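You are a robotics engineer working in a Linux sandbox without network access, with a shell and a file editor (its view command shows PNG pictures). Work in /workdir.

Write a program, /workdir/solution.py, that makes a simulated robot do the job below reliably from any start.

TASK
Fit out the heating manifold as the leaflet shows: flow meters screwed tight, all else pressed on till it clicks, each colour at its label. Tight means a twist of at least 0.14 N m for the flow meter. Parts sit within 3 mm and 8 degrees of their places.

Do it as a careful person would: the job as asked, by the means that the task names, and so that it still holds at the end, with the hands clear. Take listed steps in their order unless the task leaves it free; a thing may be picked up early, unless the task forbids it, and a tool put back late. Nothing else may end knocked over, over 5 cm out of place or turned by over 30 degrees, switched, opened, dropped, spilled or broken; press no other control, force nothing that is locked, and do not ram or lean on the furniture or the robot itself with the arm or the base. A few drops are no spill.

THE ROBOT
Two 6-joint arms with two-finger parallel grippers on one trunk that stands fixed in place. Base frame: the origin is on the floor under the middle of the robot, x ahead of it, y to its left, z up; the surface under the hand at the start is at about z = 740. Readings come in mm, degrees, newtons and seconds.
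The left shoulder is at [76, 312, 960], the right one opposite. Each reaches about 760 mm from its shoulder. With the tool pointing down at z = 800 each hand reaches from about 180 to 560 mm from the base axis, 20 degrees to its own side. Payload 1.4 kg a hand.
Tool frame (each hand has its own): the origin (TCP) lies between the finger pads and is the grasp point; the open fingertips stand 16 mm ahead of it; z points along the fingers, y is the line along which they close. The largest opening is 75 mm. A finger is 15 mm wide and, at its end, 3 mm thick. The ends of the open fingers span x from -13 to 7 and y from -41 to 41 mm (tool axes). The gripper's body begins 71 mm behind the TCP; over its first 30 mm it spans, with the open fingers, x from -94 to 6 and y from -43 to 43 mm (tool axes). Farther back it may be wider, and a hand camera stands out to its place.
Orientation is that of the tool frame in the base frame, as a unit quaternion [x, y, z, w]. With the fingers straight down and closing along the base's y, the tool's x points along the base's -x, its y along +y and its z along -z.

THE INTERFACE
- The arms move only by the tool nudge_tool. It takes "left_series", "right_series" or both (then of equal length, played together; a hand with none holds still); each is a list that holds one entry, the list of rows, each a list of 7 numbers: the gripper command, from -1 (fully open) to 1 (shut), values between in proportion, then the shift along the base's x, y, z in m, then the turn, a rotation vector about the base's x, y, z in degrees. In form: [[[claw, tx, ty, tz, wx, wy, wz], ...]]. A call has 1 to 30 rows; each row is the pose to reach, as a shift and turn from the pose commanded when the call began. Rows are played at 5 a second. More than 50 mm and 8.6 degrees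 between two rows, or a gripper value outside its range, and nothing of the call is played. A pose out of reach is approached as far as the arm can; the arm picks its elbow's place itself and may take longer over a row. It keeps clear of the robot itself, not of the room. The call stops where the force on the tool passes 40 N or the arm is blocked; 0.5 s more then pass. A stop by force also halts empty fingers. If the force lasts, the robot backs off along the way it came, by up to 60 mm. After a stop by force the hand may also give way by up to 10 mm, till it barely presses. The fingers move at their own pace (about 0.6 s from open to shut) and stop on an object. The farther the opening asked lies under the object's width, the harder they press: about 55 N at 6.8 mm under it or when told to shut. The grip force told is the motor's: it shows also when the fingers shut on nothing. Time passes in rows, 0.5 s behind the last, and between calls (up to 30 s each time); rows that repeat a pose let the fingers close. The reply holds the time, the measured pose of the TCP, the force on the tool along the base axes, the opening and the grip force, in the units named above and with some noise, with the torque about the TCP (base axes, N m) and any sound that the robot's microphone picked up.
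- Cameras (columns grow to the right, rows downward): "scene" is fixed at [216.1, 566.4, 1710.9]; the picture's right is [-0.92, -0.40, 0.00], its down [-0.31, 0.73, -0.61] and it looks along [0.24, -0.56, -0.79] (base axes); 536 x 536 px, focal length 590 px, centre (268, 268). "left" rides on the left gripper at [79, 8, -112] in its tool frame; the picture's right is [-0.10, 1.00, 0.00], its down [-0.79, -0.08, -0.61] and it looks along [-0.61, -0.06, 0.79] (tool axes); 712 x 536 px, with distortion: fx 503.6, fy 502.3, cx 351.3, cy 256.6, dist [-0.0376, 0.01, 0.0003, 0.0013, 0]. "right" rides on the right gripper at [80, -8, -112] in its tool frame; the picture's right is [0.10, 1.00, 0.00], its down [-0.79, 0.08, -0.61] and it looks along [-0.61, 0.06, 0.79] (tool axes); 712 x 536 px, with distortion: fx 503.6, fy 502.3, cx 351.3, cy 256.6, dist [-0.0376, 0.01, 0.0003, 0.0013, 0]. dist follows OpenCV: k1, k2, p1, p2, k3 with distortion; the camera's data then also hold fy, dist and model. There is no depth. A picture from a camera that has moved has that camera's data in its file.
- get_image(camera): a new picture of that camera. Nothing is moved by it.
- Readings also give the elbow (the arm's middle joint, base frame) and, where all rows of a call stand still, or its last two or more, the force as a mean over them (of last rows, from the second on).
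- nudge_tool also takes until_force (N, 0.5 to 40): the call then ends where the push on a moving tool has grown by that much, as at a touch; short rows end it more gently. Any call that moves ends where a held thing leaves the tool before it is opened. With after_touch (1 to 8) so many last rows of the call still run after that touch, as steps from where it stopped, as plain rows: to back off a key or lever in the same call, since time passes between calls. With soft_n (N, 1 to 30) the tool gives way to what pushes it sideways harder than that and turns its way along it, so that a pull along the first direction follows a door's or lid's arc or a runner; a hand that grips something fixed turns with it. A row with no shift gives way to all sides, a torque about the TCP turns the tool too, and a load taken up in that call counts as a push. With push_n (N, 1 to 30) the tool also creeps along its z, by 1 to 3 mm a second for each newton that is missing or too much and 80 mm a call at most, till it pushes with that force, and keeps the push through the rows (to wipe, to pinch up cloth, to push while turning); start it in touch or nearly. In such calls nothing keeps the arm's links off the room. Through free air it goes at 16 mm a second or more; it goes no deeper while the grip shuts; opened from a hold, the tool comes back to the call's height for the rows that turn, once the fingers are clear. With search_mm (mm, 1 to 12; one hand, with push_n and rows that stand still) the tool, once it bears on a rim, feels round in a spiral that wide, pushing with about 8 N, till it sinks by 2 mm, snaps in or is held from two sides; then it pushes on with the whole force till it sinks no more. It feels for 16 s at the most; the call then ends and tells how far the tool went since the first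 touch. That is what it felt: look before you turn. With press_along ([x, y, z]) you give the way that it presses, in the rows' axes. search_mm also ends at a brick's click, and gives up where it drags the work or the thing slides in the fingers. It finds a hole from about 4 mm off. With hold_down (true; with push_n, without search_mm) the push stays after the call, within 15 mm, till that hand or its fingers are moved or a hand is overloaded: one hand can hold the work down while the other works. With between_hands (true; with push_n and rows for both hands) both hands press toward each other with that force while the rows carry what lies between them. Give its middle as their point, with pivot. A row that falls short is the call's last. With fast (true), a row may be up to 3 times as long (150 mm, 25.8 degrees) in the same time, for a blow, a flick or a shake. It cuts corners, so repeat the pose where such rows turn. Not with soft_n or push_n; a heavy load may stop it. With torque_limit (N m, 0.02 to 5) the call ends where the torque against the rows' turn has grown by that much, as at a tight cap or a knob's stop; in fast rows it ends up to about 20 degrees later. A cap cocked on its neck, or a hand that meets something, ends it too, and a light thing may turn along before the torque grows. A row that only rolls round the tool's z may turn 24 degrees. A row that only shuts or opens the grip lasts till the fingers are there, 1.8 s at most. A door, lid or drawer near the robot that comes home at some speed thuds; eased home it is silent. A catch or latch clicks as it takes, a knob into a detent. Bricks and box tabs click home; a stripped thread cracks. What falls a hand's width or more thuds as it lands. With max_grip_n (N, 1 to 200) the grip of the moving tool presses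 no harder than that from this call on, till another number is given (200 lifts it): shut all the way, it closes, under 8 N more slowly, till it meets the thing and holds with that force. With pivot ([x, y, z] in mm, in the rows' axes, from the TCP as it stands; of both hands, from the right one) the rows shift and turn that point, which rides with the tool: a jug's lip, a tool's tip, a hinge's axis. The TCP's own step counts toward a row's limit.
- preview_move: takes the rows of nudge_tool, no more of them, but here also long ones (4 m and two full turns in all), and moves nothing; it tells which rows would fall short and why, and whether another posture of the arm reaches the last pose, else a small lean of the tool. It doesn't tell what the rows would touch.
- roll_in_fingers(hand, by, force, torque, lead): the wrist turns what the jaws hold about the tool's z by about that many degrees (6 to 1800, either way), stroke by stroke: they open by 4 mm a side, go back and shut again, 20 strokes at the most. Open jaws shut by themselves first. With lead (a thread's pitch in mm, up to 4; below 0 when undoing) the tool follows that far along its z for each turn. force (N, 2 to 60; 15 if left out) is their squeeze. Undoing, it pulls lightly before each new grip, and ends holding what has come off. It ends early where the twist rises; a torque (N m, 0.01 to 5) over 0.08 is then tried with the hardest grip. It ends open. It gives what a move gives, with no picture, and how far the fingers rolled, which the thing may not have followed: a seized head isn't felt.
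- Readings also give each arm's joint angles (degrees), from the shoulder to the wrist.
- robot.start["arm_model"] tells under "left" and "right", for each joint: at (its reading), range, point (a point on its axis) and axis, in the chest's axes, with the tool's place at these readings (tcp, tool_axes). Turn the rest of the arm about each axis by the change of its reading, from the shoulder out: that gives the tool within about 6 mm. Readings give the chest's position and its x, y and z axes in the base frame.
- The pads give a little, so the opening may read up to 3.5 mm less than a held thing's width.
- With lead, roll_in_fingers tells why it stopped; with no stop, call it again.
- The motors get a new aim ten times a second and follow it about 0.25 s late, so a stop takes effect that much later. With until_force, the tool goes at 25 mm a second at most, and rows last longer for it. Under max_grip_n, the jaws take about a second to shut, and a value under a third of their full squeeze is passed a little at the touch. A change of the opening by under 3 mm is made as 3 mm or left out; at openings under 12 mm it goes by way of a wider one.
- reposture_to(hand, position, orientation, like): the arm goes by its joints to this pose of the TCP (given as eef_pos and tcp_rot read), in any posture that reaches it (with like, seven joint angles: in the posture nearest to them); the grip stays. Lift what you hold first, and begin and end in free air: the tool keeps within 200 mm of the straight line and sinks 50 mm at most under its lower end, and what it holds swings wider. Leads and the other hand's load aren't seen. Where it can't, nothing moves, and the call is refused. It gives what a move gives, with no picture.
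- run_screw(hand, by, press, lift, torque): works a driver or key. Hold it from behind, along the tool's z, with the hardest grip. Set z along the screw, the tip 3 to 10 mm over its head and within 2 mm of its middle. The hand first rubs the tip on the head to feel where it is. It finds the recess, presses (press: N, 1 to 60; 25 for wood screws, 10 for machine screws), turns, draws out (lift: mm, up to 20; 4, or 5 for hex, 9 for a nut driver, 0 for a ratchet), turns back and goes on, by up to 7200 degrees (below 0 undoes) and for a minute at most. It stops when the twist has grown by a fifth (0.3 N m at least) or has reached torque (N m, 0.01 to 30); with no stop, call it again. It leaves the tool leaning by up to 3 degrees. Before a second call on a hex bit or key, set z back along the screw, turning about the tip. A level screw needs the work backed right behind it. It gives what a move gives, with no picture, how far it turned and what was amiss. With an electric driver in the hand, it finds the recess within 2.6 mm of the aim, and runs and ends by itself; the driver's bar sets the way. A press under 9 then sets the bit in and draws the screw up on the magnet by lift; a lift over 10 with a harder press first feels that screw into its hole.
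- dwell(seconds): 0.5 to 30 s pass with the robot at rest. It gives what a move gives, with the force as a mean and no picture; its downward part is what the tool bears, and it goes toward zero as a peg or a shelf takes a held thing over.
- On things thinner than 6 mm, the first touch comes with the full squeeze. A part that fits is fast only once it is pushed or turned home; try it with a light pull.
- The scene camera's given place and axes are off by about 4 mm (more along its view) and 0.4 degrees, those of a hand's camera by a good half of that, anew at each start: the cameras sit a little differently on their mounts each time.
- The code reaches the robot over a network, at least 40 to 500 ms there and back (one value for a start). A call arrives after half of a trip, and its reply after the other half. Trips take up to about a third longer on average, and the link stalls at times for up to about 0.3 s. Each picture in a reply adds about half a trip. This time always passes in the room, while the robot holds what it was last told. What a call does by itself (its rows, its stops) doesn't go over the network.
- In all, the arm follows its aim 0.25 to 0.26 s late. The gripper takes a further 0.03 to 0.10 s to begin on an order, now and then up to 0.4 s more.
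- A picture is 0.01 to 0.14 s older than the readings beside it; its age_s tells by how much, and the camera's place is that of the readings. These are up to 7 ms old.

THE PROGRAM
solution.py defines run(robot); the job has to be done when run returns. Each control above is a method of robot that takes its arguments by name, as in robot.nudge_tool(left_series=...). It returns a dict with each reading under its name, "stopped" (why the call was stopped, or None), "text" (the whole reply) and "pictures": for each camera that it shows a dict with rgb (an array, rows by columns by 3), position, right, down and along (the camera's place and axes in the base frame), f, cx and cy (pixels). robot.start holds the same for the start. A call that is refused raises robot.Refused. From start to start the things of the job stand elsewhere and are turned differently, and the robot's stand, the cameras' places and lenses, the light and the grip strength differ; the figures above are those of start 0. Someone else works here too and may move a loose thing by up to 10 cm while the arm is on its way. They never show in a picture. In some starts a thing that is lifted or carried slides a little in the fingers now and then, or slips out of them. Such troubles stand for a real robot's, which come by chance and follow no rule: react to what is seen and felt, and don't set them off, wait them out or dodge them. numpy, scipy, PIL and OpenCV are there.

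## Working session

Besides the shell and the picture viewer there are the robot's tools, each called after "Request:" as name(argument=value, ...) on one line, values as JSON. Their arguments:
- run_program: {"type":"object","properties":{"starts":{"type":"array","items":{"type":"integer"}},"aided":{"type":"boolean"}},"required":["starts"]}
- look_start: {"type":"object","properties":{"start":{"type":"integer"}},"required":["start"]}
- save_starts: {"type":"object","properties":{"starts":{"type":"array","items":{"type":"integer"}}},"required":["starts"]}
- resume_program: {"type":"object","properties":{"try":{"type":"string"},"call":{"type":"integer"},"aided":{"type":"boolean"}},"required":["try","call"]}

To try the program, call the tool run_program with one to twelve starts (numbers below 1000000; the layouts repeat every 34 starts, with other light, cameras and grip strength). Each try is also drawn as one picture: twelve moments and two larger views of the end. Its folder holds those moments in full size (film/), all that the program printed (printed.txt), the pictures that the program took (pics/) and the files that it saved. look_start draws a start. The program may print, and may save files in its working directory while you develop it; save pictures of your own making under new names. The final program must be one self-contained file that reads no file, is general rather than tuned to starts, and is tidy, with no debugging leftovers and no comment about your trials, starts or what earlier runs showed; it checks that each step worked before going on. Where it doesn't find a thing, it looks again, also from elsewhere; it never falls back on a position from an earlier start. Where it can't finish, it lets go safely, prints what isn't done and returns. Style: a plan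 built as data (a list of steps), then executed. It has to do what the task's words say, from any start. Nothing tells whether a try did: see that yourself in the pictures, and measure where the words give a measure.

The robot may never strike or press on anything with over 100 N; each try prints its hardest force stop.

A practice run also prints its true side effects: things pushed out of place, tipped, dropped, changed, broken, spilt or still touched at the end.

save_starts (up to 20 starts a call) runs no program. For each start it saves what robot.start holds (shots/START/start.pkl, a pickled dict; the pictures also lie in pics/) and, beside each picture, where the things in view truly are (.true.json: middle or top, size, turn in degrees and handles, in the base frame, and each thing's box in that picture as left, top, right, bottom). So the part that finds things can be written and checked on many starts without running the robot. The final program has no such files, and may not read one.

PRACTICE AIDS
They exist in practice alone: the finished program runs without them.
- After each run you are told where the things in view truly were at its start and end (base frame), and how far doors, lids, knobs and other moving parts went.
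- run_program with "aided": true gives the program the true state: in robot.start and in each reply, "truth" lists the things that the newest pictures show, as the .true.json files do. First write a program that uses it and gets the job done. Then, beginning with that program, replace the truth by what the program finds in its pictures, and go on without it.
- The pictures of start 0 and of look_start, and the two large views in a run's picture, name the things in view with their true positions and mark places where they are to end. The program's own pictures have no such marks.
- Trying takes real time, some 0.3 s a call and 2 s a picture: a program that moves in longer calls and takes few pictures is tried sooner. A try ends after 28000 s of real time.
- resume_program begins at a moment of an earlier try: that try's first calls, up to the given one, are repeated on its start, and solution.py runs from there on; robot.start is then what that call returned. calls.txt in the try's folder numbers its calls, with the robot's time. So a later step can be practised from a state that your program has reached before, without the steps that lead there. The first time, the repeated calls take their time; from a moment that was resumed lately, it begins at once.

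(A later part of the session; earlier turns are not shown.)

```bash
cd /workdir; ls; cat mk.sh; wc -l src/*.py; diff -r src tmp/src_040 && echo same
```

```text
anchor.py
ba.py
build.sh
dev
dev.txt
errfit.py
errfit2.py
exp1.py
fitman.py
kin.py
layouts.py
mk.sh
montage.py
ortho.py
pics
runs
sfm.py
shots
solution.py
src
start0
tmp
#!/bin/bash
cd /workdir
if [ $# -eq 0 ]; then cat src/*.py | grep -v '^ *say(' > solution.py; else cat src/*.py "${@/#/dev/}" > solution.py; fi
python -c "
import ast;ast.parse(open('solution.py').read())"; python -m pyflakes solution.py 2>/dev/null | grep -i undefined
   177 src/a_geometry.py
    86 src/b_chain.py
   279 src/c_vision.py
   226 src/d_things.py
    76 src/e_calibration.py
   292 src/f_scene.py
   248 src/g_arm.py
   358 src/h_planning.py
   158 src/i_worker.py
   343 src/j_fitter.py
    67 src/k_plan.py
  2310 total
same
```

```bash
cd /workdir; cat src/h_planning.py src/i_worker.py
```

```text
# ---------------------------------------------------------------- planning

AIRWAY = TABLE + 78     # above any loose part, also one that has been moved


def room(arm, tools, obstacles):
    """The least room that the hand has at any of these tool poses."""
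    cloud = arm.cloud()
    return min(clearance(obstacles, apply(tool, cloud)) for tool in tools)


def ladder(arm, tool, obstacles):
    """Tool poses that lead up from this one; they leave the straight line where
    something is in the way or the arm would get stretched."""
    def worth(rung):
        links = arm.links_for(rung)
        return -np.inf if links is None else (
            min(room(arm, [rung], obstacles), 8) + 0.3 * min(arm.chain.slack(links), 20))

    inward = -spin(2, arm.bearing(tool[:3, 3]))[:, 0]
    rungs = [tool]
    while len(rungs) < 16:
        options = [shifted(rungs[-1], 16 * unit(UP + pull * inward)) for pull in (0, 0.5, 1, 2)]
        rung = max(options + [arm.swung(rungs[-1], 16)], key=worth)
        if arm.links_for(rung) is None:
            break
        rungs.append(rung)
    return rungs


def route(arm, goal, obstacles):
    """A joint path to a tool pose: up, across with room to spare, and down."""
    cloud = arm.cloud()

    def is_open(links, margin=40):
        points = apply(arm.tool_at(links), cloud)
        return (points[:, 2].min() > AIRWAY and arm.chain.body_room(links) > 0
                and clearance(obstacles, points, margin) >= margin)

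    def skim(up, down, count):
        """The way across from rung to rung; a part is carried no higher than need be."""
        lines = [np.linspace(rise[max(up - n, 0)], fall[max(down - n, 0)], count)
                 for n in range(1 + max(up, down) * bool(arm.held))]
        steps = np.arange(count)
        free = [len(list(itertools.takewhile(is_open, below)))
                for below in np.swapaxes(lines, 0, 1)[:, 1:]]
        dips = (free + 2 * abs(steps - steps[:, None])).min(1)
        return (rise[:max(up - dips[0], 0)] + [lines[dip][n] for n, dip in enumerate(dips)]
                + fall[:max(down - dips[-1], 0)][::-1])[1:]

    rise = [arm.links] + [arm.links_for(t) for t in ladder(arm, arm.tool, obstacles)[1:]]
    fall = [arm.reach(t) for t in ladder(arm, goal, obstacles)]
    for margin in (40, 28, 18, 8, 2):
        ends = ([n for n, links in enumerate(side) if is_open(links, margin)]
                for side in (rise, fall))
        for up, down in sorted(itertools.product(*ends), key=sum):
            far = arm.tool_at(rise[up])[:3, 3] - arm.tool_at(fall[down])[:3, 3]
            count = 2 + int(max(np.linalg.norm(far) / 28, abs(rise[up] - fall[down]).max() / 5))
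            if all(is_open(links, margin) for links in np.linspace(rise[up], fall[down], count)):
                return skim(up, down, count)
    raise Trouble(f"the {arm.side} arm finds no free way")


def viewpoint(arm, target, swing, lean, far, obstacles):
    """A tool pose from which the camera has the target ahead of the fingers."""
    sight = np.array([79.0, 0, -113]) + far * spin(1, -21)[:, 2]
    for turn, more, back in itertools.product((swing, swing / 2, 0, 40, -40, 80, -80),
                                              (0, 8, -8, 16, 24, -16, -24), (0, 40, 90)):
        axes = hand_axes(arm.bearing(target) + turn, lean + more)
        tool = pose(target - axes @ (sight + back * spin(1, -21)[:, 2]), axes)
        links = arm.links_for(tool)
        if (links is not None and arm.chain.slack(links) > 8
                and apply(tool, arm.cloud())[:, 2].min() > AIRWAY + 10
                and room(arm, [tool], obstacles) > 25):
            return tool
    return None


PICK_PLAY, PLACE_PLAY = 14.0, 7.0       # how much wider than a part the fingers open
FLATTEST = 66.0                         # the most that the hand leans


@dataclass(frozen=True)
class Hold:
    """One arm's way of holding a part: the same at the pick and at the place.
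    The lean counts from the part's axis, and a tool's turn is its yaw about it."""
    arm: Arm
    kind: Kind
    grip: Grip
    lean: float

    @property
    def point(self):
        """The grasp point in the tool frame."""
        return self.grip.pad * UP

    def tool(self, where, turn):
        grip, axes = self.grip, hand_axes(turn, self.lean)
        droop = -min(axes[2] @ (x, 0, 17 - grip.pad) for x in (-5, 6.5))
        return where @ pose(max(grip.height, grip.lowest + droop) * UP
                            - grip.pad * axes[:, 2], axes)

    def room(self, where, tools, obstacles, play):
        """The least room at these tool poses, with the fingers that much wider
        than the part there; 0 if one is out of reach or too near the table."""
        table = min(TABLE, apply(where, self.kind.cloud)[:, 2].min())
        cloud = hand_cloud(self.arm.side, round(self.grip.width + play))
        margins = 0.6 + 0.035 * np.linalg.norm(cloud - self.point, axis=1)
        if (not all(map(self.arm.reaches, tools))
                or (apply(tools[0], cloud)[:, 2] < table + margins).any()):
            return 0
        free = np.inf
        for tool in tools:
            free = min(free, clearance(obstacles, apply(tool, cloud)))
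            if free < 1:
                break
        return free


    def lifts(self, where, tools, obstacles):
        """Whether the shut fingers and the part, taken at the first of these tool
        poses, get to the others without catching under something."""
        kind, middle = self.kind, self.kind.height / 2 * UP
        core = apply(inverse(tools[0]) @ where, middle + 0.85 * (kind.cloud - middle))
        fingers = hand_cloud(self.arm.side, round(min(self.grip.width, 2 * kind.radius)))
        return clearance(obstacles, apply(tools[0], fingers)) > 0 and all(
            clearance(obstacles, apply(tool, np.r_[core, fingers])) > 0 for tool in tools[1:])


def ways_out(tool):
    """A grasp, and poses on the hand's ways up from it and back along its fingers."""
    return [tool, raised(tool, 20), raised(tool, 45), backed(tool, 25), backed(tool, 60)]


def on_manifold(where):
    return where[2, 3] > FLOW_TOP - 20


class Stance:
    """A hand on a part, to pick it or, from that high, to place it.  Its worth
    is 0 at best, and less for a lean, a swung wrist, a stretched arm or little
    room.  Its promise is the most that it can be worth, by what is known so far."""

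    LEVER = 615.0       # farther from the shoulder, the arm is too weak to press
    # The hand leaves straight up, by the shoulder alone, or back along its fingers;
    # its room is looked at that far along each way.
    WAYS = {"straight": (20, 45), "swung": (20, 45, 80), "drawn": (10, 20, 45, 80)}

    def __init__(self, hold, where, turn, obstacles, hover=None):
        self.hold, self.where, self.turn, self.obstacles = hold, where, turn, obstacles
        self.tool, self.picking = hold.tool(where, turn), hover is None
        self.play = PICK_PLAY if self.picking else PLACE_PLAY
        self.promise, arm, lean = -np.inf, hold.arm, 180 - tilt_of(self.tool)
        if lean > FLATTEST or abs(self.tool[2, 1]) > 0.1:
            return
        links = arm.links_for(raised(self.tool, hover or 0))
        if (links is None or arm.chain.slack(links) < 3
                or (hover and arm.links_for(raised(self.tool, hover + 25)) is None)):
            return
        swing = abs(wrap(heading(self.tool) - arm.bearing(where[:3, 3])))
        skew = min((abs(turn - straight) for straight in hold.grip.turns), default=0)
        self.promise = (hold.grip.worth / 2 - 0.125 * lean - 0.04 * swing - 0.6 * skew
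                        + 0.4 * min(arm.chain.slack(links) - 14, 0)
                        + 0.3 * min(links[2] - 58, 0) - 0.5 * max(lean - 38, 0) * bool(hover))
        if hover and hold.kind is not METER:
            self.promise -= 0.4 * max(np.linalg.norm(arm.ray(where[:3, 3])) - self.LEVER, 0)

    def before(self, by, way=None):
        """The tool's pose on its way in."""
        if (way or self.way) == "swung":
            return self.hold.arm.swung(self.tool, 0.65 * by)
        return backed(self.tool, by)

    def lifted(self, by, way=None):
        """The tool's pose on its way out."""
        if (way or self.way) == "swung":
            return self.hold.arm.swung(self.tool, by)
        if (way or self.way) == "drawn":
            return raised(backed(self.tool, min(1.7 * by, 60)), max(by - 35, 0))
        return raised(self.tool, by)

    def room_on(self, way):
        hold, where = self.hold, self.where
        out = [self.tool] + [self.lifted(by, way) for by in self.WAYS[way]]
        free = hold.room(where, out + [self.before(by, way) for by in (25, 60)],
                         self.obstacles, self.play)
        if free >= 1 and self.picking and not on_manifold(where):
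            return free * hold.lifts(where, out, self.obstacles)
        return free

    @cached_property
    def rooms(self):
        """The room on each way, up to the first that has plenty."""
        rooms = {"straight": 0}
        if self.hold.room(self.where, [self.tool], self.obstacles, self.play) >= 1:
            for way in self.WAYS:
                rooms[way] = self.room_on(way)
                if rooms[way] > 5 or not self.picking or in_rack(self.where):
                    break
        return rooms

    @property
    def way(self):
        return max(self.rooms, key=self.rooms.get)

    def room_beside(self, part):
        """The room that the hand has from another part."""
        return self.hold.room(self.where, [self.tool, self.before(60), self.lifted(45)],
                              part.solids, PICK_PLAY)

    @cached_property
    def worth(self):
        free = self.rooms[self.way]
        self.promise += 2 * min(free - 6, 0) if free >= 1 else -np.inf
        return self.promise


@dataclass
class Carry:
    """A part's way from where it is to another place, in one hand."""
    part: Part
    pick: Stance
    place: Stance
    worth: float


def free_spots(obstacles):
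    """Places in front of the manifold to put a part; those near the table's edge come late."""
    spots = [(x, y, TABLE) for ys in ((70, 20, 120), (-30, 170, -90), (-160, -240))
             for xs in ((-185, -150), (-225,)) for y in ys for x in xs]
    return [spot for spot in spots
            if clearance(obstacles, ring(22, 25, 8) + spot) > 25]


class Planner:
    """Finds ways to carry one part among the obstacles."""

    def __init__(self, arms, part, obstacles, shunned=(), backhand=False):
        """shunned holds tool poses that have led to trouble.  A backhand has the
        fingers' flat side up, and so gets some way under the manifold."""
        self.part, self.obstacles, self.shunned = part, obstacles, shunned
        self.swing = 125 if backhand or not stands(part.pose) else 68
        grips, leans = part.kind.grips, range(-38 if backhand else 10, 63, 4)
        if not stands(part.pose):
            grips, leans = grips + part.kind.spares, range(-178, 180, 2)
        self.holds = [Hold(*hold) for hold in itertools.product(arms, [part.kind], grips, leans)]
        self.next_tilt = 90 if part.tilt == 180 else 0
        self.known = {}

    def turns(self, hold, where, picking):
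        if not lies(where) and abs(abs(hold.lean) - tilt_of(where)) > FLATTEST + 15:
            return []
        if hold.grip.turns or lies(where):
            skews = (0, *hold.grip.skews * picking)
            return [turn + skew for turn in hold.grip.turns or (0, 180) for skew in skews]
        turns = np.arange(0, 360, 7.5)
        ahead = hold.arm.bearing(where[:3, 3]) - heading(where)
        swings = wrap(turns * np.sign(where[2, 2]) - ahead)
        return turns[abs(swings) < self.swing]

    def stances(self, hold, where, hover=None):
        key = hold, where.tobytes(), hover
            self.known[key] = [Stance(hold, where, turn, self.obstacles, hover)
                               for turn in self.turns(hold, where, hover is None)]
            for stance, tool in itertools.product(self.known[key], self.shunned):
                stance.promise -= 6 * (np.linalg.norm(step_between(stance.tool, tool)) < 18)
        return [stance for stance in self.known[key] if stance.promise > -np.inf]

    def carry(self, start, end, least):
        """The best way for one hand from start to end, if it is worth more than least."""
        kind, best = self.part.kind, None
        hover = kind.rim + 8 if on_manifold(end) else 0
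        pairs = [(pick.promise + place.promise, pick, place) for hold in self.holds
                 if (hold.lean >= 10 or not hover) and self.stances(hold, start)
                 for pick, place in itertools.product(self.stances(hold, start),
                                                      self.stances(hold, end, hover))
                 if pick.turn == place.turn or not (kind is GAUGE and stands(start))]
        for promise, pick, place in sorted(pairs, key=lambda pair: -pair[0]):
            if promise <= least:
                break
            if pick.worth + place.promise > least and pick.worth + place.worth > least:
                least = pick.worth + place.worth
                best = Carry(self.part, pick, place, least)
        return best

    def rests(self, spot, tilt):
        """The part's poses on a spot with that tilt, at all yaws that matter.
        A lying part is turned with its top to the robot, for a hand to right it."""
        kind, now = self.part.kind, self.part.pose
        if 0 < tilt < 180:
            yaws = range(135, 226, 15) if lies(now) else range(0, 360, 15)
        elif kind is HANDLE or kind.symmetry and stands(now):
            yaws = np.arange(0, kind.symmetry, kind.symmetry / 12)
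        else:
            yaws = [0]
        return [upright(spot, yaw) @ kind.resting(tilt) for yaw in yaws]

    def to_table(self, tilt, seat, least):
        """The best way to a spot, to rest there with that tilt.  If that is only to
        get at it better, the worse of this carry and the next one counts."""
        best = None
        for tried, spot in enumerate(free_spots(self.obstacles)):
            if tried >= 3 and least > -20 or tried >= 9 and best:
                break
            ends = [seat] * (seat is not None)
            if tilt == self.part.tilt > 0:
                ends = self.rests(spot, self.next_tilt)
            for where in self.rests(spot, tilt):
                carry = self.carry(self.part.pose, where, least)
                if carry and ends:
                    sequels = filter(None, (self.carry(where, end, least) for end in ends))
                    carry.worth = min(carry.worth, max((c.worth for c in sequels), default=least))
                if carry and carry.worth > least:
                    best, least = carry, carry.worth
        return best

    def searches(self, seat):
        """The searches for the part's next carry towards the seat, the one that
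        gets it farthest first.  A part that has fallen is righted on the table."""
        if self.part.tilt == 0:
            return [partial(self.carry, self.part.pose, seat), partial(self.to_table, 0, seat)]
        return [partial(self.to_table, tilt, None) for tilt in (self.next_tilt, self.part.tilt)]


def next_carry(planners, seat, least=-np.inf):
    """The best next carry towards getting one of the parts to the seat, or None."""
    best = None
    for searches in zip(*(planner.searches(seat) for planner in planners)):
        for search in searches:
            best = search(least) or best
            least = max(least, best.worth) if best else least
        if best and best.worth > -24:
            break
        least += 4
    return best


def turning_range(hold, where, obstacles):
    """The longest run of turns, going clockwise, with the hand on a part."""
    def fits(turn):
        tool = hold.tool(where, turn)
        return (hold.room(where, ways_out(tool), obstacles, PICK_PLAY) > 4
                and hold.arm.chain.slack(hold.arm.links_for(tool)) > 6)

    turns = hold.arm.bearing(where[:3, 3]) + np.arange(78, -79, -6)
    runs = [list(run) for fitting, run in itertools.groupby(turns, fits) if fitting]
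    return max(runs, key=len, default=[])


def best_turning(arms, where, obstacles):
    """The best hold for screwing a flow meter in there, and its run of turns."""
    holds = [Hold(arm, METER, METER.grips[0], lean)
             for lean in (14, 18, 22, 26, 32) for arm in arms]
    return max(((hold, turning_range(hold, where, obstacles)) for hold in holds),
               key=lambda option: len(option[1]) - 0.3 * option[0].lean)


# ------------------------------------------------------------------ looking

class Lookout:
    """Both arms, with what they know of the scene and their ways to learn more."""

    # Views of the manifold: target x and y, swing off the bearing, lean, range.
    CALIBRATION_VIEWS = [(0, 70, 10, 22, 320), (0, 60, 45, 12, 290), (0, 100, -35, 15, 280),
                         (-10, 0, 0, 8, 300), (20, -40, 20, 38, 260), (0, 150, 40, 32, 260),
                         (-30, 20, -25, 36, 240)]
    # Views of the table: target x and y, swing off the bearing.
    TABLE_VIEWS = {"left": [(-170, 360, 0), (-80, 380, 0), (20, 370, 0)],
                   "right": [(-230, -170, 0), (-220, -330, 0), (-120, -370, 0),
                             (-20, -340, 0), (110, -330, 0), (200, -250, 0), (110, -200, 35)]}
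    PATIENCE = 110

    def __init__(self, robot):
        self.robot, self.scene = robot, Scene()
        self.arms = self.left, self.right = Arm(robot, "left"), Arm(robot, "right")
        self.out = set(self.arms)       # the arms that are not parked
        self.patience = self.PATIENCE   # how many more views a search may take

    def park(self, arm):
        if arm in self.out:
            arm.anchor()
            arm.follow(route(arm, arm.tool_at(Arm.PARKED), self.scene.obstacles()))
            self.out.remove(arm)

    def travel(self, arm, tool):
        for other in self.arms:
            if other is not arm:
                self.park(other)
        self.out.add(arm)
        arm.anchor()
        arm.follow(route(arm, tool, self.scene.obstacles()))

    def look_at(self, arm, target, swing, lean, far):
        tool = viewpoint(arm, np.array(target, float), swing, lean, far,
                         self.scene.obstacles())
        if tool is not None:
            with suppress(Trouble):
                self.travel(arm, tool)
                return arm.look()
        return None

    def register(self, arm, view):
        """Learns from the manifold in the view, and tells where it seems to be."""
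        doubt = arm.calibration.doubt(*arm.sight)
        fit = self.scene.find_manifold(view, doubt)
        if fit is None and len(arm.calibration.sights) > 4:
            fit = self.scene.find_manifold(view, 3 * doubt)
        if fit is None:
            return None
        camera = inverse(fit.pose) @ view.pose
        arm.calibration.learn(*arm.sight, camera, fit.information)
        view.move_to(arm.calibration.camera(*arm.sight)[0])
        return view.pose @ inverse(camera)

    def calibrate(self, arm):
        """Looks at the manifold from several sides, to learn where the arm is."""
        hand = 1 if arm is self.left else -1
        pending = [(x, hand * y + 30 * (hand < 0), hand * swing, lean, far)
                   for x, y, swing, lean, far in self.CALIBRATION_VIEWS] * 2
        for x, y, swing, lean, far in pending:
            view = self.look_at(arm, (x, y, FLOW_TOP), swing, lean, far)
            manifold = view and self.register(arm, view)
            if manifold is not None:
                self.scene.read_labels(view, manifold)
            if len(arm.calibration.sights) >= len(self.CALIBRATION_VIEWS):
                return
        if len(arm.calibration.sights) < 4:
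            raise Trouble(f"the {arm.side} camera does not find the manifold")

    def scan(self, arm, x, y, swing, sought=None, far=340):
        view = self.look_at(arm, (x, y, TABLE + 20), swing, 14, far)
        if view:
            self.scene.take_stock(view, sought)

    def survey(self):
        """Finds the manifold, its labels' colours and the parts."""
        for arm in self.arms:
            arm.calibration.root[:3, 3] = apply(self.left.calibration.base, arm.chain.root)
            self.calibrate(arm)
            for view in self.TABLE_VIEWS[arm.side]:
                self.scan(arm, *view)
        self.scene.outline_rack()
        if not self.scene.rooms:
            raise Trouble("the labels' colours cannot be made out")

    def find(self, kind, colour, wanted, around=None):
        """The loose parts of that sort; looks about while too few are known."""
        around = (0, 380 if kind.spigot else -260) if around is None else around[:2]
        targets = grid(range(-305, 200, 80), range(-460, 520, 120), 0)[:, :2]
        targets = sorted(targets, key=lambda target: np.linalg.norm(target - around))
        views = [(*around, 0), (*around, 45), (*around, -45)]
        views += [(*target, 35 * (n % 3 - 1)) for n, target in enumerate(targets)]
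        for taken, (x, y, swing) in enumerate(views[:self.patience]):
            known = self.scene.loose(kind, colour)
            sure = sum(p.tilt == 0 or p.clearness > 0.5 - 0.01 * taken for p in known)
            if sure >= wanted or sure and taken >= 14:
                break
            self.patience -= 1
            self.scan(self.nearer_arm(y), x, y, swing, kind)
            for part in self.scene.loose(kind, colour):
                if part not in known:
                    self.confirm(part)
        return sorted(self.scene.loose(kind, colour), key=lambda p: -p.clearness)[:wanted]

    def nearer_arm(self, y):
        return self.left if y > 60 else self.right

    def confirm(self, part):
        """Looks at a newly found part from closer by, and forgets it if it is not seen again."""
        part.clearness = 0.01
        for swing in (-30, 30, 0):
            self.scan(self.nearer_arm(part.middle[1]), *part.middle[:2], swing, part.kind, 260)
            if part.clearness > 0.6 or part not in self.scene.parts:
                return
        if part.clearness < 0.25:
            self.scene.parts.remove(part)

    def review(self, parts):
        """Looks over the fitted parts, and notes which are no longer home."""
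        states = {part: [] for part in parts}
        for swing, part in itertools.product((0, 30, -30), parts):
            if "fast" not in states[part]:
                arm = self.nearer_arm(part.middle[1])
                view = self.look_at(arm, part.middle, swing, 20, 250)
                manifold = view and self.register(arm, view)
                for other in parts if manifold is not None else ():
                    states[other].append(self.scene.fitted_state(view, manifold, other))
        say("REVIEW", [(str(p), [s for s in seen if s]) for p, seen in states.items() if "fast" not in seen or "seated" in seen or "gone" in seen], len(states[parts[0]]))
        for part, seen in states.items():
            if "fast" not in seen and ("seated" in seen or seen.count("gone") > 1):
                part.state = "seated"
                if "seated" not in seen:
                    self.scene.parts.remove(part)

    def inspect(self, arm, view):
        """Finds how the held part sits in the fingers, where it may have slid."""
        kind, others = arm.held.kind, self.scene.solids()
        axes = spin(2, heading(arm.tool))
        turns = 2.5, 2.5, 3 * (kind is HANDLE or lies(arm.part_pose))
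        free = freedom((2.5, 1.2, 1.5), turns, axes)
        middle = pose((0, 0, kind.height / 2))

        def attempt(x=0, z=0, tilt=0):
            centre = moved(arm.part_pose @ middle, np.r_[axes @ (x, 0, z), axes[:, 1] * tilt])
            return view.fit(kind.shape, centre @ inverse(middle), free, others, 10, centre[:3, 3])

        fit = attempt()
        if fit.support < kind.support:
            fit = max([fit] + [attempt(*slide) for slide in itertools.product(
                (-6, 0, 6), (-12, -6, 0, 6, 12), (-12, 0, 12))], key=lambda f: f.support)
        say("held", len(VIEWS) - 1, np.kron(np.eye(2), axes.T) @ step_between(arm.part_pose, fit.pose), fit.support, fit.count, "tilt", tilt_of(fit.pose), note(view, kind, fit))
        if fit.support > 0.75 * kind.support:
            arm.in_hand = inverse(arm.tool) @ fit.pose
```

```bash
cd /workdir; cat src/j_fitter.py src/k_plan.py
```

```text
# ------------------------------------------------------------------ fitting

class Fitter(Lookout):
    """Carries out the steps of the plan."""

    FORCES = (25, 31, 37)   # for a part to click, tried in turn
    PITCH = 1.6             # of a flow meter's thread
    TIGHT = 0.27            # the leaflet's twist, and the wrist's friction on top
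    # Where to try for a socket, ahead of and beside its seen place.
    PECKS = [(0, 0), (0, 0), (1.5, 0), (-1.5, 0), (3, 0), (-3, 0), (0, 1.3), (0, -1.3),
             (2, 1.3), (-2, -1.3), (2, -1.3), (-2, 1.3)]

    def __init__(self, robot):
        super().__init__(robot)
        self.carry = None       # the one that is under way
        self.stance = None      # the end of it that the hand is working at
        self.shunned = []       # the tool poses at which there was trouble
        self.missed = []        # where a close look did not show a part
        self.last_seen = None   # where the part in hand, or next to be, was last

    def carry_out(self, step, wanted):
        """Does one step; wanted parts of its sort should still be loose."""
        self.shunned, self.missed, self.patience = [], [], self.PATIENCE
        self.last_seen = step.part and step.seat[:3, 3]
        for _ in range(8):
            try:
                self.recover()
                if step.part not in self.scene.parts:
                    self.mount(step, wanted)
                if step.part.state == "seated":
                    (self.tighten if step.fastening == "screw in" else self.press_again)(step)
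                return
            except (Trouble, self.robot.Refused) as trouble:
                print(f"Trying to {step}: {trouble}.")
                say("TROUBLE", step, trouble)
                if self.stance:
                    self.shunned.append(self.stance.tool)
                    self.stance = None
        raise Trouble(f"gave up trying to {step}")

    def recover(self):
        """Gets both hands empty and off the things."""
        for arm in self.arms:
            if arm.held and not arm.grips(arm.grip.width):
                self.scene.parts.remove(arm.held)
                self.last_seen, arm.held = arm.tool[:3, 3], None
                self.shunned, self.patience = [], self.PATIENCE
                arm.set_fingers(arm.grip.width + PICK_PLAY)
            if arm.held:
                self.put_aside(arm)

    def mount(self, step, wanted):
        """Brings a part to the step's seat, by way of the table if need be."""
        for _ in range(8):
            seen = self.last_seen
            if seen is not None and np.linalg.norm(seen - step.seat[:3, 3]) < 90:
                self.look_into(step)
            parts = self.find(step.kind, step.colour, wanted, self.last_seen)
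            if not parts:
                raise Trouble("no such part is to be found")
            wanted = len(parts)
            self.carry = carry = self.choose(parts, step.seat)
            say("CARRY", step, show(carry))
            if carry is None:
                self.clear_out(parts[0])
                continue
            arm = self.grasp(carry)
            arm.slide(self.stance.lifted(35), 8)
            self.inspect(arm, arm.look())
            self.stance = carry.place
            if carry.place.where is not step.seat:
                self.set_down(arm, carry.place.where)
                continue
            self.release(arm, self.insert(arm, step))
            step.part, carry.part.pose, self.stance = carry.part, step.seat, None
            return
        raise Trouble("no hand can bring the part to its place")

    def look_into(self, step):
        """Takes stock of a part that has been left loose in the step's socket."""
        kind, arm = step.kind, self.nearer_arm(step.seat[1, 3])
        self.last_seen = step.seat[:3, 3] + (-140, 0, 0)
        view = self.look_at(arm, step.seat[:3, 3], 0, 14, 230)
        if view:
            self.register(arm, view)
            others = self.scene.solids(*self.scene.loose(kind, step.colour))
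            seen = [self.scene.examine(view, kind, raised(step.seat, high), others, known=True)
                    for high in (0, kind.bite, kind.rim)]
            seen = [part for part in seen if part and part.colour == step.colour]
            self.scene.parts += sorted(seen, key=lambda part: part.clearness)[-1:]

    def choose(self, parts, seat):
        """The next carry.  Where there is no other way for a standing part, it
        is taken backhand, and at last the soft arm may graze something."""
        standing = [part for part in parts if part.tilt == 0]
        if not standing:
            return self.best_carry(parts[:1], seat, False, 0)
        carries = (self.best_carry(standing, seat, backhand, graze)
                   for backhand, graze in ((False, 0), (True, 0), (True, 2), (True, 4)))
        return next(filter(None, carries), None)

    def best_carry(self, parts, seat, backhand, graze):
        """The carry of the easiest of the parts, or of one that is in its way."""
        def planner(part, ignored=()):
            obstacles = self.scene.obstacles(part, *ignored) + (0, 0, 0, graze)
            return Planner(self.arms, part, obstacles, self.shunned, backhand)

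        carry = next_carry([planner(part) for part in parts], seat)
        if carry is None or carry.worth < -32:
            loose = [p for p in self.scene.parts if p.state == "loose"]
            wished = next_carry([planner(part, loose) for part in parts], seat,
                                carry.worth + 6 if carry else -np.inf)
            if wished:
                blocker = min((p for p in loose if p is not wished.part),
                              key=lambda p: wished.pick.room_beside(p))
                carry = planner(blocker).to_table(blocker.tilt, None, -np.inf) or carry
        return carry

    def clear_out(self, part):
        """Pinches a part that no hold suits anyhow, and leaves it on open table."""
        self.confirm(part)
        if part not in self.scene.parts:
            return
        level = max(TABLE, apply(part.pose, part.kind.cloud)[:, 2].min())
        lump = Part(LUMP, "", pose((*part.middle[:2], level)))
        carries = (Planner(self.arms, lump, self.scene.obstacles(part) + (0, 0, 0, graze),
                           self.shunned, True).to_table(0, None, -np.inf) for graze in (0, 2, 4))
        carry = next(filter(None, carries), None)
        say("CARRY LUMP", show(carry))
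        if carry is None:
            raise Trouble("no hand can get at the part")
        self.stance = pick = carry.pick
        arm, arm.opening = pick.hold.arm, WIDEST
        self.travel(arm, pick.before(60))
        arm.slide(raised(pick.tool, 4), 8)
        self.shut_at(pick)
        self.scene.parts.remove(part)
        self.last_seen = part.middle
        try:
            if 4 < arm.gap < WIDEST - 3:
                arm.slide(pick.lifted(35), 8)
                self.travel(arm, raised(carry.place.tool, 20))
                arm.slide(raised(carry.place.tool, 2), 5)
                self.last_seen, pick = carry.place.where[:3, 3], None
        finally:
            arm.set_fingers(WIDEST)
        arm.slide(pick.before(60) if pick else backed(arm.tool, 55), 7)

    @staticmethod
    def shut_at(stance):
        """Shuts the fingers at the stance, unless something keeps the hand from it."""
        hold, arm = stance.hold, stance.hold.arm
        target = apply(stance.tool, hold.point)
        arm.close_in(hold.point, target, 1.5)
        say("at", step_between(arm.tool, stance.tool), ft(arm))
        if np.linalg.norm(apply(arm.tool, hold.point) - target) < 7:
            if hold.grip.dip:
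                arm.lower(hold.point, target - hold.grip.dip * UP)
            arm.set_fingers(0, max_grip_n=hold.grip.force)
        say("shut", step_between(arm.tool, stance.tool), ft(arm))

    def grasp(self, carry):
        """Takes hold of the part, looking again on the way in; tells with which arm.
        A part that was missed and then found in the same place may be hidden from here."""
        part, stance, hold = carry.part, carry.pick, carry.pick.hold
        arm = hold.arm
        arm.opening, arm.grip = min(hold.grip.width + PICK_PLAY, WIDEST), hold.grip
        self.stance, self.last_seen = stance, part.middle
        self.travel(arm, stance.before(60))
        for back in (25, 0):
            view = arm.look()
            seen = self.scene.recognise(view, part)
            say("pick", len(VIEWS) - 1, part, seen and step_between(part.pose, seen.pose), seen and seen.clearness, note(view, part.kind, seen))
            if seen:
                turned = np.linalg.norm(step_between(part.pose, seen.pose)[3:])
                part.pose, part.clearness = seen.pose, max(part.clearness, seen.clearness)
                self.stance = stance = Stance(hold, part.pose, stance.turn, stance.obstacles)
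                if turned > 20 or stance.worth == -np.inf:
                    raise Trouble("the part has to be taken in another way")
            elif back and all(np.linalg.norm(part.middle - spot) > 8 for spot in self.missed):
                self.missed.append(part.middle)
                self.scene.parts.remove(part)
                self.scene.take_stock(view, part.kind)
                self.stance = None
                raise Trouble("the part is not where it was")
            arm.slide(raised(stance.before(back), 4), 8)
        self.shut_at(stance)
        if not arm.grips(hold.grip.width):
            arm.set_fingers(hold.grip.width + PICK_PLAY)
            arm.slide(stance.before(60))
            self.confirm(part)
            raise Trouble("the fingers do not get hold of the part")
        arm.held, part.state = part, "held"
        arm.in_hand = inverse(arm.tool) @ part.pose @ upright(
            (0, 0, 0), stance.turn - carry.place.turn)
        arm.in_hand[1, 3] = 0
        return arm

    def set_down(self, arm, where):
        """Puts the held part on the table."""
        self.travel(arm, arm.tool_for(raised(where, 20)))
        self.inspect(arm, arm.look())
        arm.slide(arm.tool_for(raised(where, 5)), 5)
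        off = (arm.part_pose - where)[:3, 3] * (1, 1, 0)
        arm.lower(arm.in_hand[:3, 3], where[:3, 3] + off - 7 * UP)
        say("down", rel(arm, where), ft(arm))
        arm.held.state = "loose"
        self.release(arm, shifted(where, (arm.part_pose - where)[:3, 3] * (1, 1, 0)))

    def put_aside(self, arm):
        """Puts the held part on a free spot, upright if the hold allows it."""
        kind, place, obstacles = arm.held.kind, self.carry.place, self.scene.obstacles()
        for tilt, spot in itertools.product((0, *kind.tilts), free_spots(obstacles)):
            stances = [Stance(place.hold, upright(spot, yaw) @ kind.resting(tilt),
                              place.turn, obstacles, 0) for yaw in range(0, 360, 15)]
            best = max(stances, key=lambda stance: stance.promise)
            if best.promise > -20 and best.worth > -22:
                return self.set_down(arm, best.where)
        raise Trouble("there is nowhere to put the part down")

    def sight(self, arm, seat):
        """Where the seat is, by a picture that also shows the held part."""
        view = arm.look()
        manifold = self.register(arm, view)
        if arm.held:
            self.inspect(arm, view)
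        return seat if manifold is None else manifold @ seat

    def insert(self, arm, step):
        """Gets the held part into its socket, and presses it home if it clicks."""
        kind, part = step.kind, arm.held
        over = arm.tool_for(raised(step.seat, kind.rim + 30))
        self.travel(arm, over if arm.reaches(over) else raised(self.stance.tool, kind.rim + 30))
        seat = self.sight(arm, step.seat)
        for peck in self.PECKS:
            arm.slide(arm.tool_for(raised(seat, kind.rim + 8)), 5)
            seat = self.sight(arm, step.seat)
            foot = arm.in_hand[:3, 3]
            mouth = seat[:3, 3] + spin(2, heading(arm.tool)) @ (*peck, kind.rim)
            arm.settle(foot, mouth, 0.8)
            say("over", rel(arm, raised(seat, kind.rim)), ft(arm))
            arm.lower(foot, mouth - 12 * UP)
            depth = mouth[2] - arm.part_pose[2, 3]
            say("landed", rel(arm, raised(seat, kind.rim)), ft(arm))
            say("DEV", devlook(self, arm, step))
            if not arm.grips(arm.grip.width):
                raise Trouble("the part has left the fingers")
            if depth > kind.sink:
                if step.fastening == "screw in":
                    part.state = "seated"
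                    return raised(seat, kind.bite)
                if self.press(arm, seat):
                    say("DEV", devlook(self, arm, step))
                    part.state = "fast"
                    return seat
        arm.slide(arm.tool_for(raised(seat, kind.rim + 30)), 5)
        raise Trouble("the part does not go home")

    def press(self, arm, seat):
        """Pushes harder and harder till the part clicks."""
        kind = arm.held.kind
        if kind.rim > 20:
            arm.slide(arm.tool_for(raised(seat, kind.bite)), 4)
            say("slid", rel(arm, seat), ft(arm))
        if arm.part_pose[2, 3] - seat[2, 3] > kind.bite + 8:
            return False
        for force in self.FORCES:
            stopped = arm.push(arm.tool_for(seat), arm.in_hand[:3, 3], force)
            say("pushed", force, rel(arm, seat), ft(arm), stopped)
            if "snap" in arm.sounds or "click" in arm.sounds:
                return True
        return False

    def press_again(self, step):
        """Presses on a part that has come up from its seat."""
        planner = Planner(self.arms, step.part, self.scene.obstacles(step.part), self.shunned)
        self.carry = planner.carry(step.seat, step.seat, -np.inf)
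        if self.carry is None:
            raise Trouble("no hand can get at the part")
        arm = self.grasp(self.carry)
        self.press(arm, self.sight(arm, step.seat))
        self.release(arm, step.seat)
        step.part.state = "fast"

    def release(self, arm, where):
        """Lets the held part go where it stands, and backs off."""
        part = arm.held
        arm.relax()
        arm.held, part.pose = None, where
        arm.set_fingers(arm.grip.width + PLACE_PLAY + 2)
        arm.slide(backed(arm.tool, 55), 7)
        say("DEV", devlook(self, arm, None, part))

    def tighten(self, step):
        """Screws a flow meter in, stroke by stroke.  The fingers squeeze so
        lightly that they slip on it before its thread can strip."""
        part = step.part
        hold, yaws = best_turning(self.arms, step.seat, self.scene.obstacles(part))
        say("TURN", hold.arm.side, hold.lean, len(yaws), yaws[:1])
        if len(yaws) < 5:
            raise Trouble("no hand has room to turn the meter")
        arm, wide = hold.arm, hold.grip.width + 12
        arm.opening = wide
        self.travel(arm, backed(hold.tool(step.seat, yaws[0]), 50))
        seat = self.sight(arm, step.seat)

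        def tool(yaw):
            return hold.tool(raised(seat, max(0, METER.bite - part.turned * self.PITCH / 360)), yaw)

        arm.slide(tool(yaws[0]), 8)
        while part.state != "fast" and part.turned < 2600:
            arm.close_in(hold.point, apply(tool(yaws[0]), hold.point), 2)
            arm.set_fingers(0, max_grip_n=17 + max(0, part.turned - 1200) / 100)
            arm.play([arm.aim] * 2)
            if not arm.grips(hold.grip.width):
                break
            done = 0
            while part.state != "fast" and done < len(yaws) - 1:
                piece = yaws[done + 1:done + (30 if part.turned < 750 else 7)]
                path = [arm.reach(tool(yaw)) for yaw in piece]
                twist = arm.twist(path, hold.point)
                done, part.turned = done + len(piece), part.turned + 6 * len(piece)
                say("turn", part.turned, twist, step_between(tool(piece[-1]), arm.tool), ft(arm))
                if twist > self.TIGHT:
                    part.state = "fast"
            arm.relax()
            arm.set_fingers(wide)
            if part.state != "fast":
                arm.follow([arm.reach(tool(yaw)) for yaw in yaws[done - 1::-1]])
        arm.set_fingers(wide)
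        arm.slide(backed(arm.tool, 55), 7)
        say("DEV", devlook(self, arm, step, part))
        if part.state != "fast":
            raise Trouble("the meter does not get tight")

    def withdraw(self):
        """Leaves both hands empty, open and clear of the work."""
        for arm in self.arms * 2:
            for move in (self.recover, partial(self.park, arm)):
                with suppress(Trouble, self.robot.Refused):
                    move()


# ---------------------------------------------------------------- the plan

@dataclass
class Step:
    """One part to be fitted."""
    kind: Kind
    colour: str
    seat: np.ndarray
    fastening: str
    place: str
    part: Part = None       # once one is in that place

    def __str__(self):
        name = f"{self.colour} {self.kind.name}".strip()
        return f"{self.fastening} the {name} at {self.place}"

    @property
    def done(self):
        return self.part is not None and self.part.state == "fast"


def make_plan(rooms):
    """The leaflet's steps in its order, for these colours of the room labels."""
    circuits = [(y, f"circuit {n}") for n, y in enumerate(CIRCUITS, 1)]
    bars = [(colour, *BARS[colour], f"the {name} bar")
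            for colour, name in (("blue", "return"), ("red", "flow"))]
    return (
        [Step(METER, "", pose((FLOW_X, y, FLOW_TOP - 11.5)), "screw in", place)
         for y, place in circuits]
        + [Step(COLLAR, "", pose((FLOW_X, y, FLOW_TOP - 2.5)), "press on", place)
           for y, place in circuits]
        + [Step(HEAD, colour, pose((RETURN_X, y, RETURN_TOP - 13)), "press on", place)
           for colour, (y, place) in zip(rooms, circuits)]
        + [Step(GAUGE, colour, pose((x, GAUGE_Y, top - 11.5)), "press on", place)
           for colour, x, top, place in bars]
        + [Step(HANDLE, colour, pose((x, STEM_Y, top - 9.3)), "press on", place)
           for colour, x, top, place in bars]
        + [Step(VENT, "", pose((x, VENT_Y, top - 11.5)), "press on", place)
           for _, x, top, place in bars])


def still_wanted(plan):
    """How many parts of each sort the plan still needs."""
    return Counter((step.kind, step.colour) for step in plan if not step.done)


def run(robot):
    fitter, plan = Fitter(robot), []
    try:
        fitter.survey()
        plan = make_plan(fitter.scene.rooms)
        for sort, count in still_wanted(plan).items():
            fitter.find(*sort, count)
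        for _ in range(3):
            for step in plan:
                if not step.done:
                    fitter.carry_out(step, still_wanted(plan)[step.kind, step.colour])
            fitter.review([step.part for step in plan if step.fastening == "press on"])
            if not still_wanted(plan):
                break
    except (Trouble, robot.Refused) as trouble:
        print(f"Stopped: {trouble}.")
    fitter.withdraw()
    undone = [str(step) for step in plan if not step.done] if plan else ["the whole job"]
    print(f"Not done: {'; '.join(undone)}." if undone else "The manifold is fitted out.")
```

```bash
cd /workdir; cat dev/t60.py; ls runs | tail -14; ls runs/040_start284 | head; grep -n "" runs/040_start284/printed.txt | tail -32 | cut -c1-220
```

```text
from testplan import *
def state(run,i,k=None):
    """a fitter with the run's belief at view i"""
    V=load_views(run);P=pickle.load(open(f'/workdir/runs/{run}/plays.pkl','rb'));r=V[i]
    w=fitter(int(run.split('start')[1])%34 if k is None else k)
    w.scene.parts=[Part(KINDS[k],c,p,s,clearness=1) for k,c,p,s in r['parts']]
    sc=Scene();sc.parts=[Part(KINDS[k],c,p,s) for k,c,p,s in V[24]['parts']];sc.outline_rack();w.scene.rack=sc.rack
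    for a in w.arms:
        v=[v for v in V[:max(i+1,25)] if v['side']==a.side][-1];p=[p for p in P if p['side']==a.side and p['call']<v['call']][-1]
        base=v['tool']@inverse(a.chain.tool(p['links']))
        a.calibration.root=base@pose(a.chain.root)
        print(a.side,'base',base[:3,3],step_between(np.eye(4),base)[3:],a.calibration.base[:3,3])
    return w
if __name__=='__main__':
    w=state('037_start278',59);plan=make_plan(ROOM_COLOURS);st=plan[6]
    parts=w.scene.loose(COLLAR)
    print(show(w.choose(parts,st.seat)))
    for p in parts:
        for ign,name in (((),'all'),([q for q in w.scene.parts if q.state=='loose'],'none')):
            pl=Planner(w.arms,p,w.scene.obstacles(p,*ign))
            picks=[s for h in pl.holds for s in pl.stances(h,p.pose)];places=[s for h in pl.holds for s in pl.stances(h,st.seat,41)]
            print(p.pose[:3,3],name,len(picks),sum(s.worth>-99 for s in picks),len(places),sum(s.worth>-99 for s in places),show(pl.carry(p.pose,st.seat,-np.inf)),show(pl.to_table(0,st.seat,-np.inf)))
038_start270
039_start270
040_start281
040_start282
040_start283
040_start284
040_start285
040_start286
040_start287
040_start288
040_start289
040_start290
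040_start291
040_start292
calls.txt
dev.txt
film
film.png
pics
plays.pkl
printed.txt
solution.py
views.pkl
1:Stopped: gave up trying to press on the orange valve head at circuit 4.
2:Not done: press on the orange valve head at circuit 4; press on the blue thermometer at the return bar; press on the red thermometer at the flow bar; 
```

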